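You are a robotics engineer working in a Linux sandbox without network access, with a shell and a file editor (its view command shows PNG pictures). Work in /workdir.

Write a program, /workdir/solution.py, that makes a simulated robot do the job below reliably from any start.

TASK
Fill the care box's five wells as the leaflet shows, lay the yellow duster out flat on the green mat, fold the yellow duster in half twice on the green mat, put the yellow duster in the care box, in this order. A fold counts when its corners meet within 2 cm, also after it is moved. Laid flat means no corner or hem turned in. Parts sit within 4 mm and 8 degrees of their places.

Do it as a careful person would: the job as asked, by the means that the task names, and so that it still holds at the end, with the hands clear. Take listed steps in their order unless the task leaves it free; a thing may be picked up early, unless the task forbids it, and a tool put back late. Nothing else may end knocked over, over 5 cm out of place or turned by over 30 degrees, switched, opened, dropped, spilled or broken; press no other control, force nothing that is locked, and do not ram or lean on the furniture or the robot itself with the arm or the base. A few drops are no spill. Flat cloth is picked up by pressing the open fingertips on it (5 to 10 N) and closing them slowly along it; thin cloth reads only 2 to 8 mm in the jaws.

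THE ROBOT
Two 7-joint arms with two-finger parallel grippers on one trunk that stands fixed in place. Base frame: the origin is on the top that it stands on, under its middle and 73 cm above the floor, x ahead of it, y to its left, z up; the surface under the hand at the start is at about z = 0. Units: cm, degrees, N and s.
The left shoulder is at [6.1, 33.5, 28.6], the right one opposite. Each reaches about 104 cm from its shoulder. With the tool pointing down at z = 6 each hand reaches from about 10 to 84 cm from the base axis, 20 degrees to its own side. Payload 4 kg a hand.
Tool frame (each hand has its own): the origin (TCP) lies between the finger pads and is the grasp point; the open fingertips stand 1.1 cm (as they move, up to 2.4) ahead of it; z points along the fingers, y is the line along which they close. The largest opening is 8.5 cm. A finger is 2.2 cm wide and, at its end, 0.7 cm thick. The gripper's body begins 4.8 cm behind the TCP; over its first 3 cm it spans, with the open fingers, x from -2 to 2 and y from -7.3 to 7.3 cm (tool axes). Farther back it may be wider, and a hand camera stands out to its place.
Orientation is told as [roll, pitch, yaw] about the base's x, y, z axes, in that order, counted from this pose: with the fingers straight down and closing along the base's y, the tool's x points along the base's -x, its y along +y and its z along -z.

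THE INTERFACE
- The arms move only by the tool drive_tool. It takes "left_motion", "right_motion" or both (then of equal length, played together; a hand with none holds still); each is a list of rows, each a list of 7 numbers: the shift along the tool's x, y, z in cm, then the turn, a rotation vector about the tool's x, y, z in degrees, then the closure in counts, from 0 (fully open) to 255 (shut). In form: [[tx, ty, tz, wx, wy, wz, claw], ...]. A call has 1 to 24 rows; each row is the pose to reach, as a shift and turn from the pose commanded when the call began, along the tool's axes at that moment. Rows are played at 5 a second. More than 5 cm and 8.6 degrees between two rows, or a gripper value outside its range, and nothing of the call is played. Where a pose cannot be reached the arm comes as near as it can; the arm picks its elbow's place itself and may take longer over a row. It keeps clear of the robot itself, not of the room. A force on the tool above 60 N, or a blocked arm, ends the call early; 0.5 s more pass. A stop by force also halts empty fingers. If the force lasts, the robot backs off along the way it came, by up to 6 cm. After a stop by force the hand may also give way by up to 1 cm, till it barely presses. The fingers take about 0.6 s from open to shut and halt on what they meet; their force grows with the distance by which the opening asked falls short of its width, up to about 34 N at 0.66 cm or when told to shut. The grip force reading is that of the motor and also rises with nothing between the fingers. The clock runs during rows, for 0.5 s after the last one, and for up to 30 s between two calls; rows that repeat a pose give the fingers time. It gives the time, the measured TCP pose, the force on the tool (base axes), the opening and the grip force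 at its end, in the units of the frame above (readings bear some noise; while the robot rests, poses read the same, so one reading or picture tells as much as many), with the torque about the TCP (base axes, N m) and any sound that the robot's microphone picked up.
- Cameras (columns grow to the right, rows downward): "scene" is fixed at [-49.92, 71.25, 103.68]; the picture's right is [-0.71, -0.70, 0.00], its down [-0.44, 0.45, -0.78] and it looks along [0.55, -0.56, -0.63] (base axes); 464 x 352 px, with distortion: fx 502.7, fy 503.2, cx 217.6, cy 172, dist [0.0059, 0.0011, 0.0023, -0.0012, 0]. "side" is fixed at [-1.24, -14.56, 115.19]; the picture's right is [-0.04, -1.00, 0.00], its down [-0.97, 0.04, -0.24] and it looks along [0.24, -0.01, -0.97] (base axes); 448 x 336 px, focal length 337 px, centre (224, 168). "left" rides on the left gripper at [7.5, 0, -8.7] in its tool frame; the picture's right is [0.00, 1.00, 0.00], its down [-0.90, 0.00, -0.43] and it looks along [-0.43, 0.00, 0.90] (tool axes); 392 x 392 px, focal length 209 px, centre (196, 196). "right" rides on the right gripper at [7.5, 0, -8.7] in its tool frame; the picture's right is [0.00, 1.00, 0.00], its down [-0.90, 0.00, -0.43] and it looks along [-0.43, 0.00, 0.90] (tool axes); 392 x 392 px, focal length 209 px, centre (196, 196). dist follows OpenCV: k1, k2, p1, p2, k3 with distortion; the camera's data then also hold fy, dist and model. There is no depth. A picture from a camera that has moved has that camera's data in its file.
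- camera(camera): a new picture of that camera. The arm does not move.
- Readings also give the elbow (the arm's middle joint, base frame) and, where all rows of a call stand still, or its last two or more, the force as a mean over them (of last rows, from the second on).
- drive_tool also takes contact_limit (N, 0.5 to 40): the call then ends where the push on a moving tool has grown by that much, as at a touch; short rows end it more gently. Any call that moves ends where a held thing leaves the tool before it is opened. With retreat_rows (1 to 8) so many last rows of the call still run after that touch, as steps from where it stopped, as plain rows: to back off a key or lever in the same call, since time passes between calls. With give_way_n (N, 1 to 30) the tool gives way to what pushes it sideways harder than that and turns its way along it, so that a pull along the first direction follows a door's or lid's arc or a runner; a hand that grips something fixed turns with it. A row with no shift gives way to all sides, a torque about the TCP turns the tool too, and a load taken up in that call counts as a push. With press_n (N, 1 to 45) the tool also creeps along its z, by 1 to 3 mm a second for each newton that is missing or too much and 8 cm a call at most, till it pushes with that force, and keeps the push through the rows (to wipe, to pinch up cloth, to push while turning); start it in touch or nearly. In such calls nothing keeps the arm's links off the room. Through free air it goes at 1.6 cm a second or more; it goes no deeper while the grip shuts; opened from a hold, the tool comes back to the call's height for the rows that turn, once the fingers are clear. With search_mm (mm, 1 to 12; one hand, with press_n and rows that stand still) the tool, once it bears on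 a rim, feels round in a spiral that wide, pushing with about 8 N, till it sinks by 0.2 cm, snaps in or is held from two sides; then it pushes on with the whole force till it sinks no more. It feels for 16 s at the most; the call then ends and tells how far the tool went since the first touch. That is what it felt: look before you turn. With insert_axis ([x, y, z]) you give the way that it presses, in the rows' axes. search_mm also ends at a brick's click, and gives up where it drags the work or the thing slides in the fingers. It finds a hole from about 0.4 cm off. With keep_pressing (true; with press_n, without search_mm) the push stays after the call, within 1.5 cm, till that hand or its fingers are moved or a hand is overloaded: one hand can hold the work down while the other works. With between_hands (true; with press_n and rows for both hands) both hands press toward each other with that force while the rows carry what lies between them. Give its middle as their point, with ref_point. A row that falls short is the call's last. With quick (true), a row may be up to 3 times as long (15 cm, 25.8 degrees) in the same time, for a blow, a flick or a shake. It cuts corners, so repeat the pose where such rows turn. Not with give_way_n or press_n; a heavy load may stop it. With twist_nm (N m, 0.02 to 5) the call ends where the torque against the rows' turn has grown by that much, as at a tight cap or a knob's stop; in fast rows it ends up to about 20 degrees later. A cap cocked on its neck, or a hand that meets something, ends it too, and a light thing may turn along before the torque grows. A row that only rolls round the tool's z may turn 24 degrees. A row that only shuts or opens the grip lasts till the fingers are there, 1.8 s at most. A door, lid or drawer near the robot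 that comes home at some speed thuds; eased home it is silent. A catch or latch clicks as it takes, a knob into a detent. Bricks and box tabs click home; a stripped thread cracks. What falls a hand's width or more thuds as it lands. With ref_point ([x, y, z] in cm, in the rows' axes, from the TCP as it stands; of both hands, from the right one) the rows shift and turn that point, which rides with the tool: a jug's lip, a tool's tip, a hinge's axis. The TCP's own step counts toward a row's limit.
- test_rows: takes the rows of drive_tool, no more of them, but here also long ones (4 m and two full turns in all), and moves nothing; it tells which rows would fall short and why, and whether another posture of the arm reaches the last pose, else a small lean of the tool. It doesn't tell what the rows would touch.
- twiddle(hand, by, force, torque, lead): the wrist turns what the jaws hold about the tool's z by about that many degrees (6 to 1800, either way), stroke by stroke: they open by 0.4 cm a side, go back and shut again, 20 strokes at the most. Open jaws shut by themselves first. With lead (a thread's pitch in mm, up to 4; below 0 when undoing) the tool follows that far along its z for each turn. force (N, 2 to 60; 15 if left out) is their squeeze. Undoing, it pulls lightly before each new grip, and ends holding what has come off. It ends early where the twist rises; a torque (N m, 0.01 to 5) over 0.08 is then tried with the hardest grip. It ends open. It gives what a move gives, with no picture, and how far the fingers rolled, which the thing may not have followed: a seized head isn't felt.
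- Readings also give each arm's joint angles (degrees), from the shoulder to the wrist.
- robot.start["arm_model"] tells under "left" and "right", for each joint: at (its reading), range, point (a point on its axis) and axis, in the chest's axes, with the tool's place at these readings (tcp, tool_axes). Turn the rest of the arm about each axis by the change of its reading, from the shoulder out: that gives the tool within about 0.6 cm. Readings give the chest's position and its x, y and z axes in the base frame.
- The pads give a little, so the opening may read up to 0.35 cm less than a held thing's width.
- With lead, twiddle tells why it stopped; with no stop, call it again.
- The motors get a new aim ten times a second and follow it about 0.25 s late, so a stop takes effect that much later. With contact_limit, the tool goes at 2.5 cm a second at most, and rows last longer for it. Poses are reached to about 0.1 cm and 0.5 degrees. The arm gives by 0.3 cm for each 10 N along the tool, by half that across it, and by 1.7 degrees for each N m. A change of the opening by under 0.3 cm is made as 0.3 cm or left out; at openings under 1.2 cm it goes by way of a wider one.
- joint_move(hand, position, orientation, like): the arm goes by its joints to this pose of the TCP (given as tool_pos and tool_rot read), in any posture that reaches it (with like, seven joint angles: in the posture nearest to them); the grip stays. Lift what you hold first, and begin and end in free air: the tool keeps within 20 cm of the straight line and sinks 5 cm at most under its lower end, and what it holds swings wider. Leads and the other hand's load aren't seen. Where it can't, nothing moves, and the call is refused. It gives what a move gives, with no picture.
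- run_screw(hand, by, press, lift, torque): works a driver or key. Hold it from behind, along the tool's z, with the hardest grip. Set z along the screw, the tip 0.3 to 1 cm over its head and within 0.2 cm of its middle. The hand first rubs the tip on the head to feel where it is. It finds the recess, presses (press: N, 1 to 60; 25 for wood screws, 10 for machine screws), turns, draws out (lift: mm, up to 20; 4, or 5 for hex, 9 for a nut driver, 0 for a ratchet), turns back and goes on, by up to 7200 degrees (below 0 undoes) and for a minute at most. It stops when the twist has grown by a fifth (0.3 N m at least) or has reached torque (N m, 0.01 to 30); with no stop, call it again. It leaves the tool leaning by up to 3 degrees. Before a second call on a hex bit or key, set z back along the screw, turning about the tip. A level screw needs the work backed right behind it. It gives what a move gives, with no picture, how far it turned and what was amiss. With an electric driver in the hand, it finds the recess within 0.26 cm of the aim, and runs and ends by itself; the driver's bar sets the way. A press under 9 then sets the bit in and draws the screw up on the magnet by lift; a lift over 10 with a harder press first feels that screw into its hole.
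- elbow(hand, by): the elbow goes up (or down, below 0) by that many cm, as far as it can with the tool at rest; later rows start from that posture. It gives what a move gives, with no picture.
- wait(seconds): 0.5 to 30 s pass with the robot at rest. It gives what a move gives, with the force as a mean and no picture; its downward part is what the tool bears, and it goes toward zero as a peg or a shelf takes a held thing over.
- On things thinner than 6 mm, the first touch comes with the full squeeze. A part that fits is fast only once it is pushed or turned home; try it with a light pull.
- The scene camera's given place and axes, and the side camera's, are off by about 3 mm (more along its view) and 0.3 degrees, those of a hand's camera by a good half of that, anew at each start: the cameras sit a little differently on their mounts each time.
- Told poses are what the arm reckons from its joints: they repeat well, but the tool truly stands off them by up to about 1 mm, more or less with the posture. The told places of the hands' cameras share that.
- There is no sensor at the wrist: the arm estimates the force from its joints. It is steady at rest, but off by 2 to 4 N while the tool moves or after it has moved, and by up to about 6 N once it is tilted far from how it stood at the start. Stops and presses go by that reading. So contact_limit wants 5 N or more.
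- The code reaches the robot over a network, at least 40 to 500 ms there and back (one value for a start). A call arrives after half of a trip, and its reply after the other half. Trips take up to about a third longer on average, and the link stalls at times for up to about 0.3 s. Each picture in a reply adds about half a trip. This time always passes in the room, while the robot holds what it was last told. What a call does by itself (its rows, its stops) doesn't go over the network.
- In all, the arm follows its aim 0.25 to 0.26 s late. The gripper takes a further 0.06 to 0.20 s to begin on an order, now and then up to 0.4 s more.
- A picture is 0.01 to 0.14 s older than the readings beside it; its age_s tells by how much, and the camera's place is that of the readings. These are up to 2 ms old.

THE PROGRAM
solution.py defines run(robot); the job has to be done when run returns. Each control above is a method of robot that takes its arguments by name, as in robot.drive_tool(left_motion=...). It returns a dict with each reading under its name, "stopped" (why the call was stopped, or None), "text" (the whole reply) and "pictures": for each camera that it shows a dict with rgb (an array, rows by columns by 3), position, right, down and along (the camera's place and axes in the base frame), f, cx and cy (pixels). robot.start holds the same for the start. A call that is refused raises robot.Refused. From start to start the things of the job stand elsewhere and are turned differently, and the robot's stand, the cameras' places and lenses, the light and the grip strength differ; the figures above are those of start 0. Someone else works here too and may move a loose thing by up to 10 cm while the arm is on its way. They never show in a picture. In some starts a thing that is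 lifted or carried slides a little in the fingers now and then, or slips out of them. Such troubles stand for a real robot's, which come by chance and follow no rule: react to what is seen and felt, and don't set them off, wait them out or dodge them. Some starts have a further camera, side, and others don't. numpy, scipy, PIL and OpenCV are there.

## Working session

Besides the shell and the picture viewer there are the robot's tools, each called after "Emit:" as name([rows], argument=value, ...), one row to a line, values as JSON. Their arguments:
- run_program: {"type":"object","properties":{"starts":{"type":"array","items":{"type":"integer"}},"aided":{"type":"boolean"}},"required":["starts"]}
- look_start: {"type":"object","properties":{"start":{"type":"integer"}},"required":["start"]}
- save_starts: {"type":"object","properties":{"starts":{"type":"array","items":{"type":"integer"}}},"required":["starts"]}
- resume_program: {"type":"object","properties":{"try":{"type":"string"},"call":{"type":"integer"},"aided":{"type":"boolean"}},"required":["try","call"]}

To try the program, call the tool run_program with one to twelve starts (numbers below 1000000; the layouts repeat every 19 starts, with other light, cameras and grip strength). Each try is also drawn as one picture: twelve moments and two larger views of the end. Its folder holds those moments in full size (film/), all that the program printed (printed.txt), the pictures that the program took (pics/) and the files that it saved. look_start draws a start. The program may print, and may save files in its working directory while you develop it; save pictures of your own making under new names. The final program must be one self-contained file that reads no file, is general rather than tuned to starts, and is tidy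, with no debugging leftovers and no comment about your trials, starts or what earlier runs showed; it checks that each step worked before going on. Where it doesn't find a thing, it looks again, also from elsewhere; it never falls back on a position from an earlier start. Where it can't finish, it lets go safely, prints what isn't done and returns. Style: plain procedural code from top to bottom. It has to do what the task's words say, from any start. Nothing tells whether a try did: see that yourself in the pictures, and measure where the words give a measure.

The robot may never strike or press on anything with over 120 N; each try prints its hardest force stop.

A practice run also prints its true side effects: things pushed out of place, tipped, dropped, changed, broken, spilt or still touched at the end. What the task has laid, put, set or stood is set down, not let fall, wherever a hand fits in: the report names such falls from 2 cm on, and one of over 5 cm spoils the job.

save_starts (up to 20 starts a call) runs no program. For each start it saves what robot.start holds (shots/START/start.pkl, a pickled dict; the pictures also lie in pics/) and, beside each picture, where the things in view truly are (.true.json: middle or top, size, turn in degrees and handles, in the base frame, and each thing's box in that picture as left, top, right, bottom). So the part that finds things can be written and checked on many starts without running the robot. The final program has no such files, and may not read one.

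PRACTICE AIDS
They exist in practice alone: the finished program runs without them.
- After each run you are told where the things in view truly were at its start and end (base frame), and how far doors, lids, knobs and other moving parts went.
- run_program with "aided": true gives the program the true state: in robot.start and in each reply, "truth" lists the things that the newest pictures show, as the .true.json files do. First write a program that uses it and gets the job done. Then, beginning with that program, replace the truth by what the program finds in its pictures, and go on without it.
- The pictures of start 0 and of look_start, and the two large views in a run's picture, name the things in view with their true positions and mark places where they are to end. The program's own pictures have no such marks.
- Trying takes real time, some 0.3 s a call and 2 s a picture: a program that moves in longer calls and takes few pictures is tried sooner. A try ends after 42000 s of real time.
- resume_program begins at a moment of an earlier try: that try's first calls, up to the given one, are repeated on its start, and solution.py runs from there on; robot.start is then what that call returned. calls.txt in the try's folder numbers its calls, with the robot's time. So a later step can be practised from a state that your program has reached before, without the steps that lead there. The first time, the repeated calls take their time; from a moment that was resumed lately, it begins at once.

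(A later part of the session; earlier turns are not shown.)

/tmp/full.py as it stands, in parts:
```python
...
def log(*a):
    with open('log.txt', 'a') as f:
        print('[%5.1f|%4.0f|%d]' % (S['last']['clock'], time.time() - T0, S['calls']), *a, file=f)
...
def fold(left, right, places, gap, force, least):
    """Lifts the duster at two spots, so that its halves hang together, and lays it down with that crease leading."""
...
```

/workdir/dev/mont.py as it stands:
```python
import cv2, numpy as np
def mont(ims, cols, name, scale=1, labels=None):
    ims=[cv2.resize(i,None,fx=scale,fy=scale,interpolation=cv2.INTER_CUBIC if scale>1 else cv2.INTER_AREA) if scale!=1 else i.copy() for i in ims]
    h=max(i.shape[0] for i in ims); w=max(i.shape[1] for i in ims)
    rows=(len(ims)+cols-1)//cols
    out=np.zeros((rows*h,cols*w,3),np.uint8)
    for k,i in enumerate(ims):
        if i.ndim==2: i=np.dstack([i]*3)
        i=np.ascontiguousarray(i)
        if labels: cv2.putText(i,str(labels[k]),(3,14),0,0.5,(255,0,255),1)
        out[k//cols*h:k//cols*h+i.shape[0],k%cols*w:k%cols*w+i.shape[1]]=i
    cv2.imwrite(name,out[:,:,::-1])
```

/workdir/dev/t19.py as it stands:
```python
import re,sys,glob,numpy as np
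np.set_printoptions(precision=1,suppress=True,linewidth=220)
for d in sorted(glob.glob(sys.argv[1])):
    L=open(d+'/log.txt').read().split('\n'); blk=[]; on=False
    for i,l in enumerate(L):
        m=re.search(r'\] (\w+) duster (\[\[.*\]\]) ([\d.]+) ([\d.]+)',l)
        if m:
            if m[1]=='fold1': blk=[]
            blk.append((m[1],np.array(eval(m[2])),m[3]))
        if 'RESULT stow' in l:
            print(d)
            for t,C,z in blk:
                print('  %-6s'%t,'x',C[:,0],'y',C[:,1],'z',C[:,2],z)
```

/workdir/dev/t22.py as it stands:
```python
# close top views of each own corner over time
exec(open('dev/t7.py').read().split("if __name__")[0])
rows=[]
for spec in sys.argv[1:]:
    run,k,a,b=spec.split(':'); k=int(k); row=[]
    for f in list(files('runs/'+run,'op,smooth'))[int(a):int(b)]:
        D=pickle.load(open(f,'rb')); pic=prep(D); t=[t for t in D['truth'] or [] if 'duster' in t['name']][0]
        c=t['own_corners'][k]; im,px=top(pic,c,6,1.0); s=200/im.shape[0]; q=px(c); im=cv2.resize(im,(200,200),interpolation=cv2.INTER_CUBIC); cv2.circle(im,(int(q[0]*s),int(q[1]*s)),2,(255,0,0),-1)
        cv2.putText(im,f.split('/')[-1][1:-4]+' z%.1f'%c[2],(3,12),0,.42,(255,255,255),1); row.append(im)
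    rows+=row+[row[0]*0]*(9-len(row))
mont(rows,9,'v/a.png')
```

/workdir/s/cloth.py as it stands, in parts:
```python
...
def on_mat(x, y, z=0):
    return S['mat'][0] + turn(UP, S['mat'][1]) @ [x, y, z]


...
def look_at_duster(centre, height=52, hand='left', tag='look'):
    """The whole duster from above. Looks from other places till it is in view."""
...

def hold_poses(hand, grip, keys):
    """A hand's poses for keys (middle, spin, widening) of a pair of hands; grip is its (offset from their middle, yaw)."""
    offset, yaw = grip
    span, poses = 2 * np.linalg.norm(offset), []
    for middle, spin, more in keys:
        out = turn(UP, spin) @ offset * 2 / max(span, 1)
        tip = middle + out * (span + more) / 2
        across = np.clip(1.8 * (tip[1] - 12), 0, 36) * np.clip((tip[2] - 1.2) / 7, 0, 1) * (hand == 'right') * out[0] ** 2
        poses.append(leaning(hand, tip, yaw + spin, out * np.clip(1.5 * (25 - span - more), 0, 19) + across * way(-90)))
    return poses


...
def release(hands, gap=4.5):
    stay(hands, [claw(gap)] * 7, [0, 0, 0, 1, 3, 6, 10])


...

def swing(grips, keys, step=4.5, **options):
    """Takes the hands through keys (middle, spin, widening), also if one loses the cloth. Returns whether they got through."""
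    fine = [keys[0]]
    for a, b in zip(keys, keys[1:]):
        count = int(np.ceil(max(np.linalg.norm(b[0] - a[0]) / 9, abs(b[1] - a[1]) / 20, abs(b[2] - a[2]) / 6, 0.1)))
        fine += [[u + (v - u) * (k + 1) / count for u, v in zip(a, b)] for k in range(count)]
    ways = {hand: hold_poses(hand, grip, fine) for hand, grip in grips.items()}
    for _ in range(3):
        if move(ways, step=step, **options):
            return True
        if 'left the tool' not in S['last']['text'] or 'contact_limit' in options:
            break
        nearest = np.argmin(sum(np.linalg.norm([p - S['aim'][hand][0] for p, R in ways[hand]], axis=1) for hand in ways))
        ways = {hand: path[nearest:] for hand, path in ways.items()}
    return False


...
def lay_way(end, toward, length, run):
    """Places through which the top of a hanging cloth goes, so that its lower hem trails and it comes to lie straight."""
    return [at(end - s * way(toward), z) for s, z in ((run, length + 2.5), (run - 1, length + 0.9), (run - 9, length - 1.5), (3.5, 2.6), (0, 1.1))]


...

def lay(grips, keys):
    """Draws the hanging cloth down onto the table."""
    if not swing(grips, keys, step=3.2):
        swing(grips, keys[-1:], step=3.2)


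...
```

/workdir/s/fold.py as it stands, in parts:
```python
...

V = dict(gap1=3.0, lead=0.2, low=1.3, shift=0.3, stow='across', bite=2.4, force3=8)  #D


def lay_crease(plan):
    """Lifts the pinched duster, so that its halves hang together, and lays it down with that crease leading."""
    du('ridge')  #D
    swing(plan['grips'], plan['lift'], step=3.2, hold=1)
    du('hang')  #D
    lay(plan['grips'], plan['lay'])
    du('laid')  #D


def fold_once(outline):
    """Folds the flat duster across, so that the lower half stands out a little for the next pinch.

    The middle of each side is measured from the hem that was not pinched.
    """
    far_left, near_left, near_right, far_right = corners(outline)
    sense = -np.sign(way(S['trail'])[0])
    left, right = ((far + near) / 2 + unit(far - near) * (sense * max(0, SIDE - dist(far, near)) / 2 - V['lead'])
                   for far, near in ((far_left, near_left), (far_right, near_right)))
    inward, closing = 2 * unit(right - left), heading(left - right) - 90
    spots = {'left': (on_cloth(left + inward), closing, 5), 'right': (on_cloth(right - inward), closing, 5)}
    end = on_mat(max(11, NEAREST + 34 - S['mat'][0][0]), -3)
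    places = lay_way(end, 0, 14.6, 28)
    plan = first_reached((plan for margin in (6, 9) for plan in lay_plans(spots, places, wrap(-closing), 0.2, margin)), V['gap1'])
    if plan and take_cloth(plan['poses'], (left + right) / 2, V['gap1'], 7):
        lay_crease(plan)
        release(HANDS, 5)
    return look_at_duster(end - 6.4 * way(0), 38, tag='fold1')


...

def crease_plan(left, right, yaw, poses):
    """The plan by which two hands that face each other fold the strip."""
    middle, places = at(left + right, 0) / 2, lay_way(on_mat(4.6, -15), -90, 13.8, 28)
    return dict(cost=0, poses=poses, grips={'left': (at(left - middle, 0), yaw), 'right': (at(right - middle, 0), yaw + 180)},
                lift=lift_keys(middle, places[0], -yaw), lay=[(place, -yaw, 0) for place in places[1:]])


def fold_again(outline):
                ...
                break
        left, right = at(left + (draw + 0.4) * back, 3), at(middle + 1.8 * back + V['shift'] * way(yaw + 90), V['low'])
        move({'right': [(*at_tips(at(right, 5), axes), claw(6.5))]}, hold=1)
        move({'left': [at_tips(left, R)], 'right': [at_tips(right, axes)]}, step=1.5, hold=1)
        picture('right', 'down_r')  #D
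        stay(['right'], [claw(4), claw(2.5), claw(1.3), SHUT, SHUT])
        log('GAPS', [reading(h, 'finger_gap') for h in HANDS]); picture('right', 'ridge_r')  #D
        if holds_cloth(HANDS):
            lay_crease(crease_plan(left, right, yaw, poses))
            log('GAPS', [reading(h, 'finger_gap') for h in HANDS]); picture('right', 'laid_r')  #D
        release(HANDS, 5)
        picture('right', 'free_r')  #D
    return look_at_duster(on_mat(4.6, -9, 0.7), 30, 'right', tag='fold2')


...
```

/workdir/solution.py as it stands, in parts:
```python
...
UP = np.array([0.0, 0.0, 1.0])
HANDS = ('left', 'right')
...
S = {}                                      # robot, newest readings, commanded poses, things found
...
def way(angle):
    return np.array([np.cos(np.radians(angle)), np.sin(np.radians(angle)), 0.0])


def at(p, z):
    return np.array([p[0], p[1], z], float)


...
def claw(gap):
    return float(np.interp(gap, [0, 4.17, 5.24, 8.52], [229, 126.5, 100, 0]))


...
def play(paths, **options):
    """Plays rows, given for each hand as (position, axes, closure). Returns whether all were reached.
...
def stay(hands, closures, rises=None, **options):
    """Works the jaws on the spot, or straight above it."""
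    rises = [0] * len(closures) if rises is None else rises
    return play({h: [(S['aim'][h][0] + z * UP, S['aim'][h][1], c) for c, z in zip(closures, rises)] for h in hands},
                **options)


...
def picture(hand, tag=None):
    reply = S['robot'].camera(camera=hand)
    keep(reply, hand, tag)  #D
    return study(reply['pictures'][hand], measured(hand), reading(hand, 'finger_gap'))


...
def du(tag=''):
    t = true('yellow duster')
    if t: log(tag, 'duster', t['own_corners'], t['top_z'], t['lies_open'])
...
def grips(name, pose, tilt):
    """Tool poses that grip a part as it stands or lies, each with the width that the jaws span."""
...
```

```bash
cd /workdir; cat dev/t7.py; cat dev/t16.py; for s in 19 22 23; do python3 - <<E
import re
L=open('runs/032_start$s/log.txt').read(); L=re.sub(r'\n(?!\[\s*\d+\.\d\|)',' ',L).split('\n')
k=[i for i,l in enumerate(L) if 'RESULT flat' in l][0]
print('---- $s'); print('\n'.join(l[:200] for l in L[k-2:k+9]))
E
done
```

```text
import os,sys,glob,pickle; sys.path.insert(0,'dev')
for f in ('motion','debug','vision','places','models','parts','cloth','fold'): exec(open(f's/{f}.py').read())
from mont import mont
def prep(D):
    rd=D['read']; pic=D['pic']
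    h='left' if np.linalg.norm(pic['position']-rd['left_tool_pos'])<13 else 'right'
    S['last']=rd
    return study(pic,measured(h),rd[h+'_finger_gap'])
def top(pic,m,half=27,sc=1.0):
    steps=np.arange(half,-half,-CELL/sc)
    P=np.stack(np.meshgrid(m[0]+steps,m[1]+steps,[.4],indexing='ij'),-1)[:,:,0]
    im=np.ascontiguousarray(sample(pic['rgb'],project(pic,P)))
    px=lambda p:(int((m[1]+half-p[1])/CELL*sc),int((m[0]+half-p[0])/CELL*sc))
    return im,px
def files(g,tags):
    for d in sorted([d for x in g.split('+') for d in glob.glob(x)],key=lambda d:int(d.split('start')[1])):
        for f in sorted(glob.glob(d+'/p[0-9]*.pkl')):
            if any(t in f.split('/')[-1] for t in tags.split(',')): yield f
if __name__=='__main__':
  ims=[];lab=[]; S['held']=[]
  for f in files(sys.argv[1],sys.argv[4]):
    D=pickle.load(open(f,'rb')); pic=prep(D); t=[t for t in D['truth'] or [] if 'duster' in t['name']]
    m=t[0]['centre'] if t else pic['position']*[1,1,0]
    t0=time.time(); sh=trace(pic,m); dt=time.time()-t0
    im,px=top(pic,m,27,float(sys.argv[3]))
    if sh:
        o=sh['outline']
        for p,c in zip(o[::2],sh['creases'][::2]): cv2.circle(im,px(p),1,(int(min(255,c*1200)),0,int(max(0,255-c*1200))),-1)
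        for k in tips(o): cv2.circle(im,px(o[k]),4,(255,255,255),1)
        if len(sys.argv)>5:
            for n,(c,a,b) in enumerate(hem_pairs(sh,float(sys.argv[5]))[:2]):
                cv2.line(im,px(o[a]),px(o[b]),(0,255,255) if clean_hem(o,a,b) else (0,0,0),2-n)
    if t:
        for c in t[0]['own_corners']: cv2.drawMarker(im,px(c),(255,0,255),0,7)
    ims.append(im); lab.append(f.split('start')[1].replace('/',' ')[:-4]+(' %d %d'%(area(o),sh['whole']) if sh else ''))
  mont(ims,int(sys.argv[2]),'v/a.png',1,labels=lab); print(dt)
import sys,glob,pickle,cv2; sys.path.insert(0,'dev')
from mont import mont
fs=[f for d in sys.argv[1].split('+') for f in sorted(glob.glob('runs/'+d+'*/p[0-9]*.pkl')) if any(t in f.split('/')[-1] for t in sys.argv[2].split(','))]
mont([pickle.load(open(f,'rb'))['pic']['rgb'].copy() for f in fs],int(sys.argv[3]),'v/a.png',float(sys.argv[4]),labels=[f[5:8]+' '+f.split('/')[-1][:-4] for f in fs])
---- 19
[333.6|1229|195] smooth duster [[60.3, 24.8, 0.3], [28.7, 26.7, 0.3], [26.6, -4.9, 0.4], [57.7, -5.1, 2.6]] 2.6 0.99
[333.6|1229|195] area 980 sides, cuts [31.  31.5 31.5 31.2] [0.1 0.4 0.5 0.4]
[333.6|1229|195] RESULT flat
[333.6|1229|195] GRIPS [44.21 23.68  0.35] [42.42 -3.53  0.35] cost 8 spin 4 (86, 0) (86, 0)
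[349.9|1355|200] pinched [0.22, 0.22] [0.22, 0.22] gap 4.6 F 7
[349.9|1355|200] ridge duster [[58.2, 25.1, 0.3], [30.5, 26.7, 0.3], [28.4, -5.0, 0.4], [55.6, -5.3, 2.5]] 4.1 0.88
[352.7|1389|201] hang duster [[23.6, 21.5, 2.5], [23.5, 20.8, 2.3], [21.8, -10.2, 2.6], [26.1, -8.9, 3.3]] 18.3 0.11
[356.3|1439|202] laid duster [[36.6, 21.5, 0.3], [36.2, 21.3, 0.4], [36.3, -10.4, 0.5], [39.7, -6.7, 0.3]] 2.6 0.5
[366.0|1477|208] fold1 duster [[36.6, 21.5, 0.3], [36.2, 21.3, 0.4], [36.3, -10.4, 0.5], [39.8, -6.7, 0.3]] 1.8 0.52
[366.0|1477|208] area 509 sides, cuts [31.8 15.9 32.1 15.9] [0.  0.5 0.6 0.1]
[366.0|1477|208] RESULT fold1 [0.5, 5.1, 28.2, 28.4, 31.7, 31.9]
---- 22
[500.6|3047|265] smooth duster [[52.0, 38.4, 0.8], [53.7, 7.0, 0.9], [22.4, 4.7, 0.3], [21.2, 36.1, 0.4]] 1.2 1.0
[500.6|3047|265] area 965 sides, cuts [30.9 30.6 31.4 31.3] [0.1 0.6 0.6 0.2]
[500.6|3047|265] RESULT flat
[500.6|3047|265] GRIPS [36.35 35.17  0.35] [37.54  8.05  0.35] cost 5 spin -3 (93, 0) (93, 0)
[516.1|3157|270] pinched [0.29, 0.32] [0.29, 0.29] gap 3.0 F 7
[516.1|3157|270] ridge duster [[49.9, 38.9, 0.7], [52.7, 7.3, 0.7], [25.2, 4.3, 0.3], [22.8, 35.6, 0.5]] 4.1 0.88
[518.5|3178|271] hang duster [[23.4, 37.6, 3.1], [23.8, 6.3, 1.4], [23.5, 3.9, 4.3], [22.1, 35.2, 2.9]] 18.5 0.11
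[522.1|3213|272] laid duster [[36.6, 37.7, 0.4], [34.7, 6.1, 0.3], [37.8, 3.6, 0.3], [36.3, 35.1, 0.8]] 2.4 0.51
[531.5|3245|278] fold1 duster [[36.6, 37.7, 0.4], [34.7, 6.1, 0.3], [37.8, 3.7, 0.3], [36.3, 35.1, 0.8]] 2.0 0.53
[531.5|3245|278] area 501 sides, cuts [31.4 15.5 33.1 15.9] [0.1 0.6 2.3 0.4]
[531.5|3245|278] RESULT fold1 [2.6, 3.9, 29.0, 31.4, 31.7, 34.0]
---- 23
[502.4|2888|234] smooth duster [[23.9, 14.7, 0.6], [55.1, 16.9, 0.3], [54.4, 47.5, 0.3], [23.4, 45.6, 0.8]] 1.1 0.98
[502.4|2888|234] area 951 sides, cuts [30.7 30.4 31.6 30.6] [0.  0.6 0.2 0.3]
[502.4|2888|234] RESULT flat
[502.4|2888|234] GRIPS [39.52 44.67  0.35] [39.82 17.55  0.35] cost 5 spin -1 (91, 0) (91, 0)
[520.1|3030|239] pinched [0.68, 0.25] [0.25, 0.25] gap 4.6 F 7
[520.1|3030|239] ridge duster [[26.3, 14.3, 0.4], [53.5, 16.8, 0.3], [51.5, 48.3, 0.3], [24.3, 45.3, 0.8]] 3.8 0.88
[523.0|3061|240] hang duster [[22.9, 14.2, 2.7], [23.6, 15.9, 2.7], [23.2, 47.5, 4.0], [22.0, 44.9, 0.9]] 18.1 0.11
[526.8|3103|241] laid duster [[36.3, 13.8, 0.5], [36.7, 15.9, 0.5], [37.9, 47.1, 0.9], [34.5, 45.0, 0.8]] 2.6 0.52
[538.1|3140|247] fold1 duster [[36.3, 13.8, 0.5], [36.6, 15.9, 0.5], [37.9, 47.1, 0.9], [34.5, 45.0, 0.8]] 1.8 0.53
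[538.1|3140|247] area 517 sides, cuts [31.6 17.  33.2 15.1] [0.1 1.9 0.4 0.4]
[538.1|3140|247] RESULT fold1 [2.1, 4.0, 29.2, 31.2, 31.3, 33.3]
```

```bash
cd /workdir; cat > dev/t25.py <<'E'
import sys,glob,re,numpy as np
def C(l): return np.array(eval(re.search(r'duster (\[\[.*\]\])',l).group(1)))
for g in sys.argv[1:]:
 for d in sorted(glob.glob(g)):
    try: L=open(d+'/log.txt').read()
    except: continue
    L=re.sub(r'\n(?!\[\s*\d+\.\d\|)',' ',L).split('\n')
    for k,l in enumerate(L):
        if 'RESULT flat' in l:
            try:
                flat=C([x for x in L[:k] if ' duster [[' in x][-1]); seg=L[k:k+16]
                seg=seg[:[i for i,x in enumerate(seg) if 'RESULT fold1' in x][0]+1]
                ridge=C([x for x in seg if 'ridge duster' in x][0]); hang=C([x for x in seg if 'hang duster' in x][0]); end=C([x for x in seg if 'fold1 duster' in x][0])
            except Exception as e: continue
            G=[x for x in seg if 'GRIPS' in x][-1]; P=[x.split('pinched')[1] for x in seg if 'pinched' in x]
            g2=[np.array([float(v) for v in s.split()]) for s in re.findall(r'\[([-\d. ]+)\]',G.split('GRIPS')[1])]
            o=np.argsort(-flat[:,1]); out=[]
            for (a,b),gp in zip((o[:2],o[2:]),g2):
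                f,n=(a,b) if flat[a,0]>flat[b,0] else (b,a)
                u=flat[f]-flat[n]; u[2]=0; u/=np.linalg.norm(u)
                out.append('off %4.1f asym %4.1f hang %4.1f end %4.1f/%4.1f z %.1f %.1f'%((flat[f]+flat[n]-2*gp)@u,(ridge[f]+ridge[n]-flat[f]-flat[n])@u,hang[n,2]-hang[f,2],*(end[n]-end[f])[:2],flat[f,2],flat[n,2]))
            print(d[5:].ljust(12),' | '.join(out),G.split('spin')[1],*P)
E
python3 dev/t25.py 'runs/032_*' 'runs/026_*' 'runs/025_*'
```

```text
032_start19  off  0.3 asym -0.3 hang -0.2 end -0.4/-0.2 z 0.3 0.3 | off -0.5 asym -0.3 hang -0.7 end -3.5/-3.7 z 2.6 0.4  4 (86, 0) (86, 0)  [0.22, 0.22] [0.22, 0.22] gap 4.6 F 7
032_start19  off  0.1 asym  0.2 hang  0.2 end -0.2/-0.6 z 1.0 0.7 | off -0.4 asym  0.4 hang -0.1 end -0.6/ 0.1 z 0.3 0.3  -4 (-86, 0) (94, 0)  [0.22, 0.22] [0.22, 0.22] gap 4.6 F 7
032_start19  off -0.1 asym  0.6 hang  1.6 end  0.8/ 0.1 z 0.3 1.6 | off  0.1 asym  0.3 hang  0.2 end -0.1/ 1.6 z 0.3 1.4  -3 (-87, 0) (93, 0)  [0.22, 0.22] [0.22, 0.22] gap 4.6 F 7
032_start19  off -0.7 asym  0.4 hang -0.2 end -1.0/-1.1 z 0.3 0.3 | off -0.4 asym  0.1 hang  0.0 end -0.3/-0.7 z 0.3 0.3  -1 (91, 0) (91, 0)  [0.22, 0.22] [0.22, 0.22] gap 4.6 F 7
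032_start20  off -0.2 asym  0.3 hang -0.2 end -0.4/ 0.1 z 0.3 0.3 | off -0.4 asym  0.1 hang -0.4 end -0.6/-0.3 z 0.3 0.3  -4 (94, 0) (94, 0)  [0.29, 0.29] [0.29, 0.29] gap 3.0 F 7
032_start21  off  0.6 asym -0.4 hang -0.4 end -1.4/ 0.9 z 0.3 0.3 | off  1.0 asym -0.9 hang -0.2 end -0.8/ 0.3 z 0.8 0.3  4 (86, 0) (86, 0)  [0.23, 0.23] [0.23, 0.23] gap 4.6 F 7
032_start21  off  0.4 asym -0.2 hang  0.2 end -0.1/-0.2 z 0.4 0.3 | off  0.4 asym -0.3 hang -0.1 end -0.5/ 0.3 z 0.3 0.3  1 (89, 0) (89, 0)  [0.23, 0.23] [0.23, 0.23] gap 4.6 F 7
032_start21  off  0.1 asym -0.3 hang  0.0 end -0.3/ 0.3 z 0.3 0.3 | off  0.6 asym -0.9 hang -0.6 end -0.8/ 1.0 z 0.5 0.4  -0 (90, 0) (90, 0)  [0.2, 0.2] [0.2, 0.2] gap 4.6 F 7
032_start21  off  0.7 asym -0.7 hang -0.1 end -0.5/ 0.9 z 0.3 0.3 | off  1.0 asym -0.9 hang -0.9 end -2.7/ 1.4 z 0.6 0.8  4 (86, 0) (86, 0)  [0.23, 0.23] [0.2, 0.23] gap 4.6 F 7
032_start22  off  0.8 asym -0.5 hang -0.2 end -0.3/-2.6 z 0.8 0.4 | off  0.7 asym  1.8 hang  2.9 end  3.1/-2.4 z 0.9 0.3  -3 (93, 0) (93, 0)  [0.29, 0.32] [0.29, 0.29] gap 3.0 F 7
032_start22  off  0.3 asym -0.4 hang -0.3 end -0.4/-0.3 z 0.3 0.5 | off -0.2 asym -0.3 hang -0.2 end -0.5/-0.3 z 0.8 0.4  -5 (95, 0) (95, 0)  [0.26, 0.26] [0.26, 0.26] gap 3.0 F 7
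032_start23  off -1.0 asym -2.0 hang -3.1 end -3.4/-2.1 z 0.3 0.8 | off -0.9 asym  0.8 hang  0.0 end -0.3/-2.1 z 0.3 0.6  -1 (91, 0) (91, 0)  [0.68, 0.25] [0.25, 0.25] gap 4.6 F 7
032_start23  off  0.1 asym  0.0 hang  0.3 end -0.1/-0.9 z 0.9 0.7 | off -0.7 asym  0.7 hang  0.6 end  0.3/-0.7 z 0.6 0.3  -3 (93, 0) (93, 0)  [0.25, 0.6] [0.25, 0.25] gap 4.6 F 7
032_start23  off -0.5 asym  0.6 hang  0.1 end -0.4/ 0.3 z 0.7 0.7 | off -0.2 asym  0.3 hang  0.5 end -1.2/ 0.9 z 0.5 0.3  -0 (90, 0) (90, 0)  [0.6, 0.25] [0.25, 0.25] gap 4.6 F 7
032_start23  off  0.7 asym  0.1 hang  0.8 end  0.4/-1.2 z 0.3 1.5 | off -0.3 asym -0.3 hang  0.1 end -0.6/-0.7 z 0.5 0.3  -3 (93, 0) (93, 0)  [0.68, 0.25] [0.25, 0.25] gap 4.6 F 7
032_start24  off -0.3 asym -0.4 hang -0.8 end -1.1/ 0.9 z 0.7 0.3 | off  1.6 asym -1.0 hang  0.0 end -0.3/ 0.8 z 0.3 0.4  2 (88, 0) (88, 0)  [0.25, 0.25] [0.25, 0.25] gap 4.6 F 7
032_start24  off  0.9 asym -0.2 hang  0.4 end  0.4/-0.8 z 1.3 1.0 | off  0.1 asym  0.2 hang  0.7 end  0.0/-0.3 z 0.3 1.1  0 (90, 0) (90, 0)  [0.25, 0.25] [0.25, 0.25] gap 4.6 F 7
032_start25  off  0.2 asym -0.2 hang -0.1 end -0.4/ 0.0 z 0.3 0.3 | off -0.0 asym  0.0 hang  0.1 end -0.3/ 0.0 z 0.3 0.3  -2 (92, 0) (92, 0)  [0.28, 0.28] [0.28, 0.28] gap 4.6 F 7
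032_start25  off  0.3 asym -0.1 hang  0.0 end -0.6/-0.2 z 0.7 0.3 | off -0.5 asym  0.2 hang -0.2 end -0.8/-0.2 z 0.3 0.6  -1 (91, 0) (91, 0)  [0.25, 0.25] [0.25, 0.25] gap 4.6 F 7
032_start26  off -0.0 asym  0.0 hang  0.1 end -0.3/-0.4 z 0.3 0.3 | off  0.0 asym -0.1 hang -0.3 end -0.3/-0.4 z 0.3 0.6  0 (90, 0) (90, 0)  [0.25, 0.29] [0.25, 0.29] gap 3.0 F 7
032_start30  off -0.4 asym  0.5 hang -0.3 end -0.3/ 0.1 z 1.1 0.3 | off  0.3 asym -0.1 hang  0.4 end -0.3/ 0.2 z 0.3 0.3  -0 (90, 0) (90, 0)  [0.26, 0.26] [0.26, 0.26] gap 4.6 F 7
032_start30  off -0.3 asym  0.0 hang -0.2 end -0.5/-0.3 z 0.4 0.3 | off  0.7 asym -0.2 hang  0.3 end -0.3/ 0.3 z 0.3 0.3  -2 (92, 0) (92, 0)  [0.26, 0.26] [0.26, 0.26] gap 4.6 F 7
026_start1   off -0.3 asym  0.6 hang  0.5 end -0.1/-0.2 z 0.3 0.3 | off  0.5 asym -0.5 hang  0.0 end -0.4/-0.2 z 0.5 0.3  1 (89, 0) (89, 0)  [0.23, 0.47] [0.23, 0.23] gap 4.6 F 7
026_start13  off  0.6 asym -0.2 hang  0.6 end -0.3/-0.3 z 0.3 0.3 | off -0.7 asym  0.0 hang -0.7 end -1.1/-1.4 z 0.3 0.3  -2 (92, 8) (92, 0)  [0.24, 0.24] [0.24, 0.24] gap 4.6 F 7
026_start17  off  0.2 asym  0.0 hang -0.2 end -0.7/-0.8 z 0.3 0.9 | off -0.3 asym -0.2 hang -0.8 end -2.2/-1.8 z 1.6 0.5  0 (90, 0) (90, 0)  [0.24, 0.24] [0.24, 0.24] gap 4.6 F 7
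026_start2   off  0.8 asym -0.5 hang  0.1 end -0.4/ 0.2 z 0.3 0.7 | off -0.7 asym  0.7 hang  0.0 end -0.8/ 0.0 z 0.3 0.6  4 (86, 0) (86, 0)  [0.24, 0.24] [0.24, 0.24] gap 4.6 F 7
026_start3   off  0.8 asym -0.2 hang  0.3 end -0.4/-0.6 z 0.5 0.7 | off -0.2 asym  0.0 hang  0.1 end -0.6/-0.5 z 1.0 0.3  1 (89, 0) (89, 0)  [0.2, 0.23] [0.2, 0.23] gap 4.6 F 7
026_start4   off -0.2 asym  0.3 hang -0.1 end -0.7/-0.6 z 0.6 0.3 | off -0.9 asym  0.8 hang -0.1 end -0.6/ 0.1 z 0.3 0.3  2 (88, 0) (88, 0)  [0.23, 0.23] [0.2, 0.23] gap 4.6 F 7
026_start5   off  1.7 asym -1.3 hang  0.1 end -0.6/-0.8 z 0.3 0.3 | off  3.1 asym -0.4 hang  0.2 end -0.5/-0.4 z 0.5 0.3  -2 (92, 0) (92, 0)  [0.24, 0.51] [0.24, 0.24] gap 4.6 F 7
026_start6   off  3.9 asym -2.8 hang -3.3 end -3.1/-0.8 z 1.7 0.3 | off -0.4 asym -0.9 hang -1.5 end -2.4/-0.7 z 0.3 0.3  -4 (94, 0) (94, 0)  [0.49, 0.23] [0.23, 0.23] gap 4.6 F 7
026_start7   off -0.9 asym -1.3 hang -3.5 end -3.3/-2.2 z 0.3 1.2 | off -0.4 asym -0.0 hang  0.2 end -0.1/-2.5 z 1.5 0.4  1 (89, 0) (89, 0)  [0.21, 0.24] [0.21, 0.24] gap 4.6 F 7
026_start8   off  0.3 asym  0.4 hang  0.2 end -0.3/ 0.0 z 0.3 0.3 | off -0.7 asym  0.8 hang  0.2 end -0.4/-0.3 z 0.3 0.6  -1 (91, 0) (91, 0)  [0.24, 0.45] [0.24, 0.24] gap 4.6 F 7
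026_start9   off  1.2 asym -0.5 hang  0.4 end  0.0/-1.6 z 0.3 1.2 | off -0.5 asym  0.5 hang -0.4 end -1.2/-1.2 z 0.3 0.3  -2 (92, 0) (92, 0)  [0.24, 0.24] [0.24, 0.24] gap 4.6 F 7
025_start10  off -0.3 asym  0.4 hang -0.2 end -0.5/ 0.4 z 0.7 0.8 | off -0.4 asym  0.2 hang -0.6 end -0.6/ 0.1 z 0.5 1.1  -5 (95, 0) (95, 0)  [0.55, 0.24] [0.24, 0.24] gap 4.6 F 7
025_start14  off  0.3 asym -0.2 hang -0.2 end -0.4/-0.4 z 0.3 0.3 | off  0.7 asym -0.8 hang  0.0 end -0.4/-0.3 z 0.3 0.6  -1 (91, 0) (91, 0)  [0.24, 0.24] [0.24, 0.24] gap 4.6 F 7
```

```bash
cd /workdir; python3 dev/t22.py 032_start19:3:0:3 032_start30:3:3:7 032_start23:3:21:26 032_start24:0:21:27 026_start17:0:-2:99 026_start17:1:-2:99 026_start17:2:-2:99 026_start17:3:-2:99; python3 - <<E
from PIL import Image
im=Image.open('/workdir/v/a.png'); print(im.size); im.crop((0,0,1200,im.size[1])).resize((900,im.size[1]*3//4)).save('/workdir/v/a.png')
E
```

```text
(1800, 1600)
```

View /workdir/v/a.png

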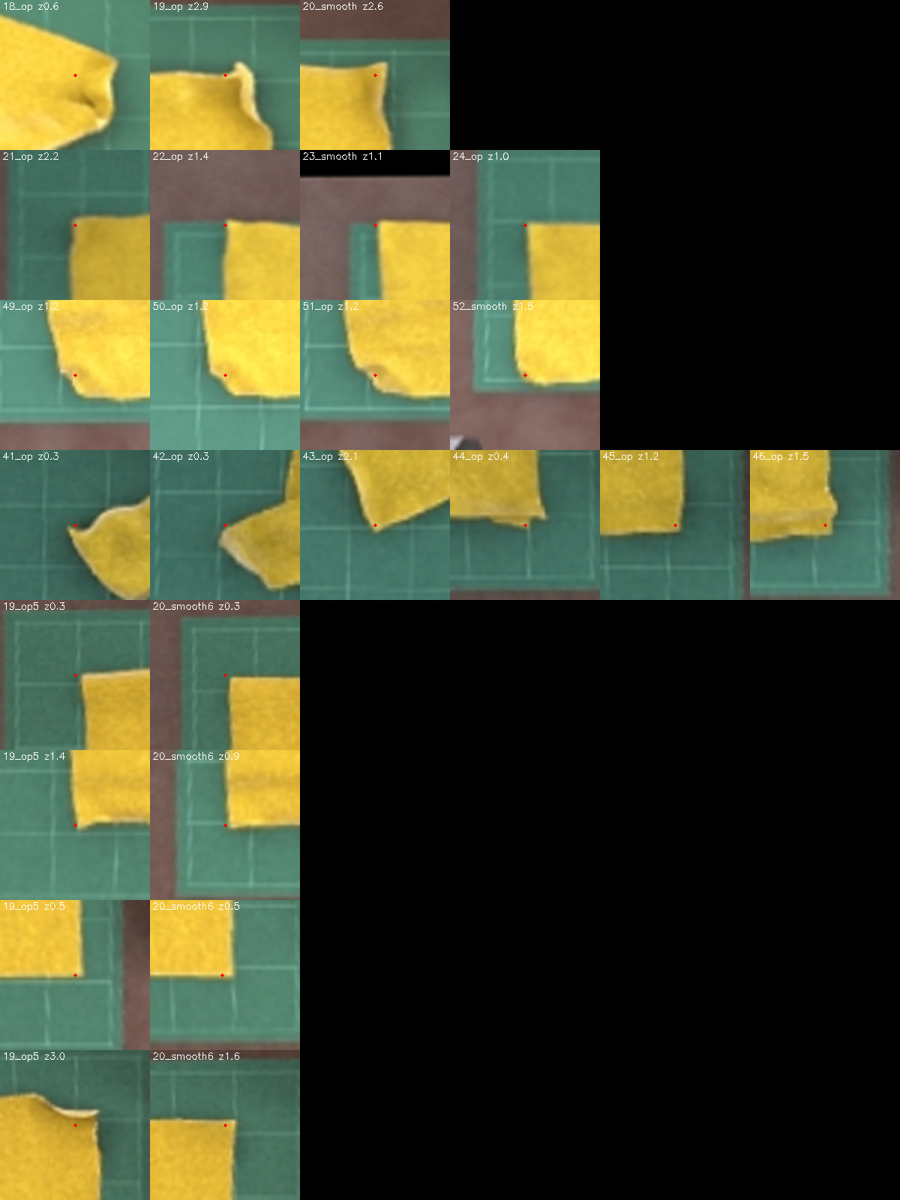

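```bash
cd /workdir; cat > dev/t26.py <<'E'
import sys,glob,re,numpy as np
def C(l): return np.array(eval(re.search(r'duster (\[\[.*\]\])',l).group(1)))
R=[]
for g in sys.argv[1:]:
 for d in sorted(glob.glob(g)):
    try: L=open(d+'/log.txt').read()
    except: continue
    if d.endswith('start36'): continue
    L=re.sub(r'\n(?!\[\s*\d+\.\d\|)',' ',L).split('\n'); to=None; n=0
    for k,l in enumerate(L):
        m=re.search(r'LAY span ([\d.]+) to (\d+)',l)
        if m: to=int(m.group(2)); sp=float(m.group(1)); n+=1; var=l.split('var')[-1]
        if re.search(r'\] op\d* duster',l): op=C(l)
        if re.search(r'\] smooth\d* duster',l) and to is not None:
            c=C(l); o=np.argsort(c[:,0]*(-1 if to==0 else 1))
            R.append([n,to,sp,*op[o,2],*c[o,2]]); 
            if max(c[:,2])>1.2: print(d[5:],n,to,sp,var,op[o,2],c[o,2])
R=np.array(R); np.set_printoptions(precision=2,suppress=True)
for name,k in (('all',R[:,0]>0),('early',R[:,0]<=5),('late',R[:,0]>5)):
    print(name,k.sum(),R[k,3:].mean(0),(R[k,7:]>1.0).mean(0))
E
python3 dev/t26.py 'runs/032_*' 'runs/026_*' 'runs/025_*'
```

```text
032_start19 1 0 22.4  4.2 7 0.3 [0.3 2.9 0.3 0.4] [0.3 2.6 0.3 0.4]
032_start19 7 180 26.1  2.8 5 0 [1.7 1.7 0.4 0.3] [1.6 1.4 0.3 0.3]
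032_start23 15 180 27.8  4.2 7 -0.1 [1.2 0.3 0.3 0.8] [1.5 0.3 0.3 0.5]
032_start24 18 0 27.1  4.2 7 -0.1 [1.3 0.3 1.2 1.6] [1.3 0.3 1.  1.1]
026_start17 5 0 22.2  0.3 0 0 False 0 [0.3 3.  1.4 0.5] [0.3 1.6 0.9 0.5]
026_start2 3 0 27.1  0.3 0 1.2 True 0 [0.6 0.3 1.3 0.4] [0.3 0.3 1.3 0.5]
026_start7 6 180 26.0  -0.1 0 0 False 0 [1.2 0.3 0.3 1.4] [1.5 0.4 0.3 1.4]
026_start7 7 0 27.1  -0.1 0 0 False 0 [0.3 1.7 2.1 0.4] [0.3 1.5 1.2 0.4]
all 51 [0.59 0.61 0.58 0.58 0.55 0.51 0.5  0.47] [0.14 0.12 0.06 0.04]
early 25 [0.54 0.7  0.62 0.53 0.46 0.55 0.52 0.44] [0.08 0.12 0.08 0.  ]
late 26 [0.65 0.52 0.54 0.63 0.63 0.47 0.47 0.5 ] [0.19 0.12 0.04 0.08]
```

```bash
cd /workdir; cat runs/041*/log.txt | cut -c1-220; python3 dev/t19.py 'runs/032_*' | cut -c1-200 | head -60
```

```text
[191.7|   3|1] start duster [[36.8, 46.1, 0.3], [36.3, 46.5, 0.3], [35.9, 14.9, 1.0], [36.5, 14.8, 0.3]] 1.8 0.51
[191.7|   3|1] GRIPS [50.3  30.66  0.73] [37.04 30.96  5.38] cost 0 spin 1 (-1, -12) (179, -20)
[214.0| 201|7] pinched [0.55] [0.53] gap 4.4 F 6
[215.7| 228|9] arch duster [[39.1, 43.3, 0.3], [38.9, 43.5, 0.4], [38.7, 17.9, 1.0], [39.1, 17.6, 0.3]] 6.7 0.42
[215.7| 228|9] ARCH [38.74 30.67  0.  ] 26.70000000000038
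[227.4| 388|13] GAPS [0.53, 0.43]
[227.4| 392|14] ridge duster [[39.0, 43.2, 0.3], [38.7, 43.2, 0.3], [38.2, 18.6, 1.0], [38.6, 18.4, 0.3]] 4.8 0.42
[231.5| 456|15] hang duster [[35.2, 47.0, 3.9], [35.0, 50.0, 4.9], [34.7, 46.0, 4.3], [35.5, 47.0, 3.4]] 18.9 0.08
[234.4| 502|16] laid duster [[34.7, 30.8, 0.3], [34.5, 30.3, 0.8], [34.3, 29.2, 0.3], [35.3, 30.5, 0.3]] 4.6 0.23
[234.4| 502|16] GAPS [0.53, 0.48]
[242.2| 564|22] TEST right hand would fall short: row 9, 10 (row 9: joint 7 at its end (1 is at the shoulder); short by 0.3 cm and 87.0 degrees; another posture of the arm reaches the last pose)
[242.2| 566|23] TEST right hand would fall short: row 9, 10 (row 9: joint 7 at its end (1 is at the shoulder); short by 1.2 cm and 85.0 degrees; another posture of the arm reaches the last pose)
[242.2| 569|24] TEST right hand would fall short: row 9, 10 (row 9: joint 7 at its end (1 is at the shoulder); short by 1.2 cm and 88.0 degrees; another posture of the arm reaches the last pose)
[242.2| 574|25] TEST right hand would fall short: row 4, 5, 6, 7, 8, 9, 10 (row 4: the arm would meet the other arm; short by 5.3 cm and 23.0 degrees; another posture of the arm reaches the last pose)
[242.2| 577|26] TEST right hand would fall short: row 9, 10 (row 9: joint 7 at its end (1 is at the shoulder); short by 2.5 cm and 89.0 degrees; another posture of the arm reaches the last pose)
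[257.3| 615|32] fold2 duster [[34.7, 30.7, 0.3], [34.5, 30.3, 0.9], [34.2, 29.1, 0.3], [35.3, 30.4, 0.3]] 2.6 0.27
[257.3| 615|32] area 261 sides, cuts [16.4 15.8 16.4 16.1] [0.3 0.6 0.4 0.2]
[257.3| 615|32] RESULT fold2 [0.7, 0.7, 1.0, 1.4, 1.7, 1.7]
[257.3| 615|32] GRIPS [44.23 16.39  0.85] cost 0 spin 0 (9, 0)
[266.4| 699|38] pinched [0.72] [0.65] gap 3.1 F 8
[266.4| 699|38] taken duster [[34.7, 31.0, 0.4], [34.5, 30.6, 0.9], [34.2, 29.4, 0.3], [35.3, 30.7, 0.3]] 4.1 0.25
[270.1| 748|40] carried duster [[36.1, 4.6, 1.0], [36.4, 4.8, 1.5], [35.4, 3.8, 0.9], [36.4, 4.6, 0.9]] 3.9 0.25
[274.1| 767|44] stow duster [[36.1, 4.6, 1.0], [36.4, 4.8, 1.5], [35.4, 3.7, 0.9], [36.4, 4.5, 0.9]] 2.6 0.26
[274.1| 767|44] area 261 sides, cuts [16.3 16.5 16.1 15.8] [0.3 0.8 0.1 0.3]
[274.1| 767|44] RESULT stow [0.3, 0.6, 0.7, 1.1, 1.3, 1.6]
runs/032_start19
  fold1  x [36.4 36.7 37.8 36.8] y [-10.2  -9.5  22.1  21. ] z [0.7 0.6 0.4 0.3] 1.8
  ridge  x [36.  36.4 39.1 37.8] y [-7.8 -7.3 21.3 19.6] z [0.5 0.5 0.5 0.3] 3.9
  hang   x [37.9 43.6 45.2 37.8] y [19.2 20.1 22.7 21. ] z [2.9 0.8 0.3 3.6] 19.2
  laid   x [37.9 45.  45.8 38.3] y [ 6.5  9.6 10.2  6.8] z [0.8 0.3 1.3 0.6] 4.4
  fold2  x [37.9 45.  45.8 38.3] y [ 6.6  9.8 10.4  7. ] z [0.7 0.3 1.4 0.5] 4.8
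  stow   x [35.8 42.5 43.  36.8] y [-22.9 -17.3 -17.1 -22.5] z [1.4 1.  2.1 1.1] 4.3
runs/032_start20
  fold1  x [36.9 36.5 36.6 37.2] y [26.5 26.6 -5.2 -4.9] z [0.3 0.4 0.6 0.4] 1.7
  ridge  x [37.4 37.  36.8 37.4] y [24.7 24.8 -3.6 -3.4] z [0.3 0.5 0.6 0.4] 3.7
  hang   x [37.3 36.5 36.9 38.2] y [26.  27.  24.  24.6] z [2.5 3.2 2.7 2.6] 18.4
  laid   x [37.3 37.1 37.2 38.8] y [12.1 12.2 10.8 12. ] z [0.4 0.6 0.3 0.3] 2.8
  fold2  x [37.3 37.1 37.2 38.8] y [12.1 12.2 10.8 12. ] z [0.4 0.5 0.3 0.3] 2.6
  stow   x [37.7 36.  37.1 39. ] y [-13.9 -16.8 -15.2 -14.1] z [1.4 1.1 0.9 1. ] 4.0
runs/032_start21
  fold1  x [37.  36.8 36.7 36.5] y [ 4.7 36.6 36.4  5. ] z [0.3 0.3 0.4 0.3] 1.6
  ridge  x [36.8 37.  37.  36.5] y [ 6.5 34.8 34.6  6.8] z [0.3 0.3 0.5 0.3] 3.5
  hang   x [36.8 37.2 37.3 38.6] y [33.8 35.3 36.1 34.5] z [2.5 2.6 3.5 3. ] 19.0
  laid   x [37.7 37.9 37.8 39.3] y [21.8 22.  21.7 20.2] z [0.3 0.4 0.6 0.3] 3.4
  fold2  x [37.2 37.4 37.3 38.9] y [21.7 21.9 21.6 20.3] z [0.3 0.4 0.6 0.3] 3.4
  stow   x [35.8 36.1 36.  37. ] y [-5.8 -5.7 -7.  -7.1] z [1.  1.1 1.4 0.9] 3.9
runs/032_start22
  fold1  x [36.2 36.3 36.8 36.6] y [36.1  4.9  5.2 36.4] z [0.9 0.4 0.3 0.5] 1.5
  ridge  x [36.4 36.5 36.9 36.8] y [34.3  6.7  7.  34.7] z [0.9 0.5 0.3 0.5] 3.8
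  hang   x [36.2 36.8 37.8 37.1] y [37.9 33.3 33.9 35.8] z [3.7 3.4 3.  2.5] 18.7
  laid   x [36.7 37.4 38.1 37.6] y [21.5 20.1 21.2 22.1] z [1.3 0.3 0.4 0.7] 3.0
  fold2  x [36.8 37.4 38.1 37.7] y [21.6 20.2 21.2 22.1] z [1.4 0.3 0.4 0.7] 3.2
  stow   x [36.7 37.2 37.7 37.2] y [-6.9 -7.1 -6.8 -6.4] z [2.  0.9 1.1 1.4] 3.7
runs/032_start23
  fold1  x [36.  36.4 37.9 36.7] y [46.  45.7 13.9 14.8] z [1.  0.3 0.3 0.3] 2.8
  ridge  x [36.  37.7 37.1 36.5] y [43.5 44.6 16.4 17.6] z [0.9 0.3 0.3 0.3] 3.7
  hang   x [36.1 38.5 38.1 37.2] y [46.4 45.2 44.3 43.9] z [3.6 2.1 2.  3.2] 19.1
  laid   x [36.  38.1 37.9 36.5] y [31.6 33.  32.7 30.6] z [1.1 0.6 0.6 0.6] 3.2
  fold2  x [35.7 37.8 37.6 36.4] y [31.1 32.6 32.3 30.2] z [1.1 0.6 0.6 0.6] 3.2
  stow   x [34.1 38.3 37.6 36.7] y [0.3 4.4 4.4 2.7] z [1.2 1.6 1.4 1.6] 3.7
runs/032_start23
  fold1  x [36.  36.6 36.5 36.9] y [14.6 15.3 46.8 45.6] z [0.4 0.3 0.5 1.7] 1.8
  ridge  x [35.9 36.6 35.7 36.4] y [16.4 16.8 44.1 42.9] z [0.3 0.3 0.5 1.7] 3.7
  hang   x [37.  37.5 36.7 37. ] y [43.6 43.8 44.9 47.6] z [2.7 2.6 2.2 4.4] 18.9
  laid   x [35.8 37.3 35.9 36.5] y [30.6 31.6 31.6 30. ] z [0.6 0.3 0.8 2.1] 3.3
  fold2  x [35.6 37.1 35.7 36.3] y [30.4 31.5 31.5 29.9] z [0.6 0.3 0.9 2.1] 3.2
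  stow   x [35.3 36.5 35.  35.7] y [ 2.3  2.9  2.6 -0.3] z [1.  1.  1.6 2.6] 3.6
runs/032_start24
  fold1  x [37.1 37.5 37.1 37.1] y [15.1 46.  46.8 15.4] z [1.5 1.7 0.3 0.3] 1.7
  ridge  x [37.3 38.2 37.3 37.4] y [16.8 44.3 44.8 16.8] z [1.4 1.6 0.3 0.3] 3.9
  hang   x [38.6 37.  36.9 37.6] y [42.8 47.1 44.5 43.8] z [3.2 4.2 2.9 2.7] 18.8
  laid   x [37.2 37.1 36.5 37.3] y [30.  30.8 31.7 31.4] z [0.3 1.8 0.3 0.4] 3.0
  fold2  x [37.5 37.6 36.9 37.7] y [30.8 31.8 32.5 32.3] z [0.3 1.7 0.3 0.4] 2.2
  stow   x [37.2 37.7 37.3 37.7] y [3.8 2.7 5.2 5.2] z [0.9 2.4 0.9 0.9] 3.5
runs/032_start25
  fold1  x [36.2 37.  37.2 36.6] y [-4.9 -4.7 26.7 26.5] z [0.9 0.6 0.3 0.3] 1.7
  ridge  x [36.3 37.  37.3 36.7] y [-3.3 -3.3 24.9 24.7] z [0.8 0.6 0.3 0.3] 3.8
  hang   x [37.9 39.6 38.7 36.7] y [23.4 24.4 25.1 27. ] z [3.2 1.7 2.  3.5] 19.1
  laid   x [37.8 40.1 39.6 37.6] y [11.2 13.2 13.4 11.9] z [0.3 0.3 0.5 0.5] 3.3
  fold2  x [37.8 40.1 39.6 37.7] y [11.8 13.7 14.1 12.7] z [0.3 0.3 0.5 0.6] 3.1
  stow   x [35.  36.9 36.  34.5] y [-16.9 -16.2 -16.5 -18.9] z [0.9 1.  1.1 1. ] 3.8
runs/032_start26
  fold1  x [36.5 36.2 36.4 36.7] y [26.1 25.7 -6.  -5.6] z [0.6 0.6 0.8 0.6] 1.5
  ridge  x [36.4 36.3 36.3 36.7] y [24.5 23.8 -4.1 -3.7] z [0.6 0.6 0.7 0.5] 4.1
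  hang   x [35.5 35.5 36.6 36.6] y [25.  26.8 22.8 23.7] z [3.4 4.2 3.  2.8] 18.6
```

```bash
cd /workdir; cat s/x7.py; python3 - <<'E'
import re
p='s/cloth.py'; s=open(p).read()
s=s.replace('''def hold_poses(hand, grip, keys):
    """A hand's poses for keys (middle, spin, widening) of a pair of hands; grip is its (offset from their middle, yaw)."""''','''def hold_poses(hand, grip, keys, slant=0):
    """A hand's poses for keys (middle, spin, widening) of a pair of hands; grip is its (offset from their middle, yaw).

    The wrist leans to the right by slant degrees at least.
    """''')
s=s.replace("out * np.clip(1.5 * (25 - span - more), 0, 19) + across * way(-90)))","out * np.clip(1.5 * (25 - span - more), 0, 19) + max(across, slant) * way(-90)))")
s=s.replace("def swing(grips, keys, step=4.5, **options):","def swing(grips, keys, step=4.5, slant=0, **options):")
s=s.replace("ways = {hand: hold_poses(hand, grip, fine) for hand, grip in grips.items()}","ways = {hand: hold_poses(hand, grip, fine, slant) for hand, grip in grips.items()}")
s=s.replace('''def lay(grips, keys):
    """Draws the hanging cloth down onto the table."""
    if not swing(grips, keys, step=3.2):
        swing(grips, keys[-1:], step=3.2)''','''def lay(grips, keys, slant=0):
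    """Draws the hanging cloth down onto the table."""
    if not swing(grips, keys, 3.2, slant):
        swing(grips, keys[-1:], 3.2)''')
s=s.replace('''    stay(hands, [claw(gap)] * 7, [0, 0, 0, 1, 3, 6, 10])
''','''    play({hand: [(p - min(s, 3) * R[:, 2] + max(s - 3, 0) * UP, R, claw(gap)) for s in (0, 0, 0, 1, 3, 6, 10)]
          for hand, (p, R) in S['aim'].items() if hand in hands})
''')
open(p,'w').write(s)
p='s/fold.py'; s=open(p).read()
s=s.replace("lead=0.2, low=1.3, shift=0.3,","lead=0, low=1.3, shift=0.3, slant=42,").replace("gap1=3.0","gap1=4.6")
s=s.replace("def lay_crease(plan):","def lay_crease(plan, slant=0):").replace("    lay(plan['grips'], plan['lay'])\n    du('laid')","    lay(plan['grips'], plan['lay'], slant)\n    du('laid')")
s=s.replace("lay_way(on_mat(4.6, -15), -90, 13.8, 28)","lay_way(packet_crease(), -90, 13.8, 28)")
s=s.replace("lay=[(place, -yaw, 0) for place in places[1:]])","lay=[(at(place, max(place[2], 2.4)), -yaw, 0) for place in places[1:]])")
s=s.replace("def crease_plan(",'''def packet_crease():
    """Where the second crease is to lie."""
    return on_mat(4.6, max(-15, 12 - S['mat'][0][1]))


def crease_plan(''')
s=s.replace("lay_crease(crease_plan(left, right, yaw, poses))","lay_crease(crease_plan(left, right, yaw, poses), V['slant'])")
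s=s.replace("""        release(HANDS, 5)
        picture('right', 'free_r')""","""        release(HANDS, 4)
        picture('right', 'free_r')""")
s=s.replace("look_at_duster(on_mat(4.6, -9, 0.7), 30, 'right', tag='fold2')","look_at_duster(at(packet_crease() + 6 * way(90), 0.7), 30, 'right', tag='fold2')")
s=s.replace("V['gap1'], 7):","V['gap1'], 10):")
open(p,'w').write(s)
E
cat dev/mock4.py; tail -3 runs/041*/solution.py 2>/dev/null; ls runs/041*
```

```text
def setup(robot, mat):
    begin(robot)
    S.update(mat=(at(mat, 0), 0.0), box=(at(mat, 0) + [1.5, -37, 0], 0.0), parts={}, trail=0)


def run(robot):
    setup(robot, [39.4, 33.5])
    o = trace(picture('left', 'start'), on_mat(4.6, -3))['outline']; du('start')
    exec(open_args)
    print(''.join(l.split(']', 1)[1] for l in open('log.txt') if 'LAG' not in l and 'GRIPS' not in l).replace('duster', '').replace(', ', ' '))
# folds and stow on ideal outlines
exec(open('/workdir/dev/mock3.py').read().split("if __name__=='__main__':\n    os.makedirs('/tmp/m3'")[0])
os.makedirs('/tmp/m3',exist_ok=True); os.chdir('/tmp/m3'); os.system('rm -f log.txt')
seen=set()
for n in range(19):
    r=setup(n)
    if tuple(S['mat'][0]) in seen: continue
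    seen.add(tuple(S['mat'][0])); log('====',n,S['mat'][0]); S.update(trail=0,gap1=3)
    r.cloth=frame(on_mat(4.6,-3),0,15.6,31.2,.4,.25); o=fold_once(frame(on_mat(0,0),4,31,31,0,.25))['outline']
    r.cloth=frame(on_mat(4.6,-10),0,15.6,15.6,.4,.25); o=fold_again(o)['outline']
    r.cloth=frame(in_box([3.1,0,0]),0,15.6,15.6,1.4,.25); stow(o)
    print(''.join(l.split(']', 1)[1] for l in open('log.txt') if 'LAG' not in l and 'GRIPS' not in l).replace('duster', '').replace(', ', ' '))
open_args = """o = fold_again(o)['outline']; pairs('fold2')
if is_folded(o, SIDE / 2, SIDE / 2): stow(o); pairs('stow')"""
calls.txt
film
film.png
log.txt
p01_start.pkl
p02_arch.pkl
p03_down_r.pkl
p04_ridge_r.pkl
p05_laid_r.pkl
p06_free_r.pkl
p07_fold2.pkl
p08_down_s.pkl
p09_ridge_s.pkl
p10_stow.pkl
pics
printed.txt
solution.py
```

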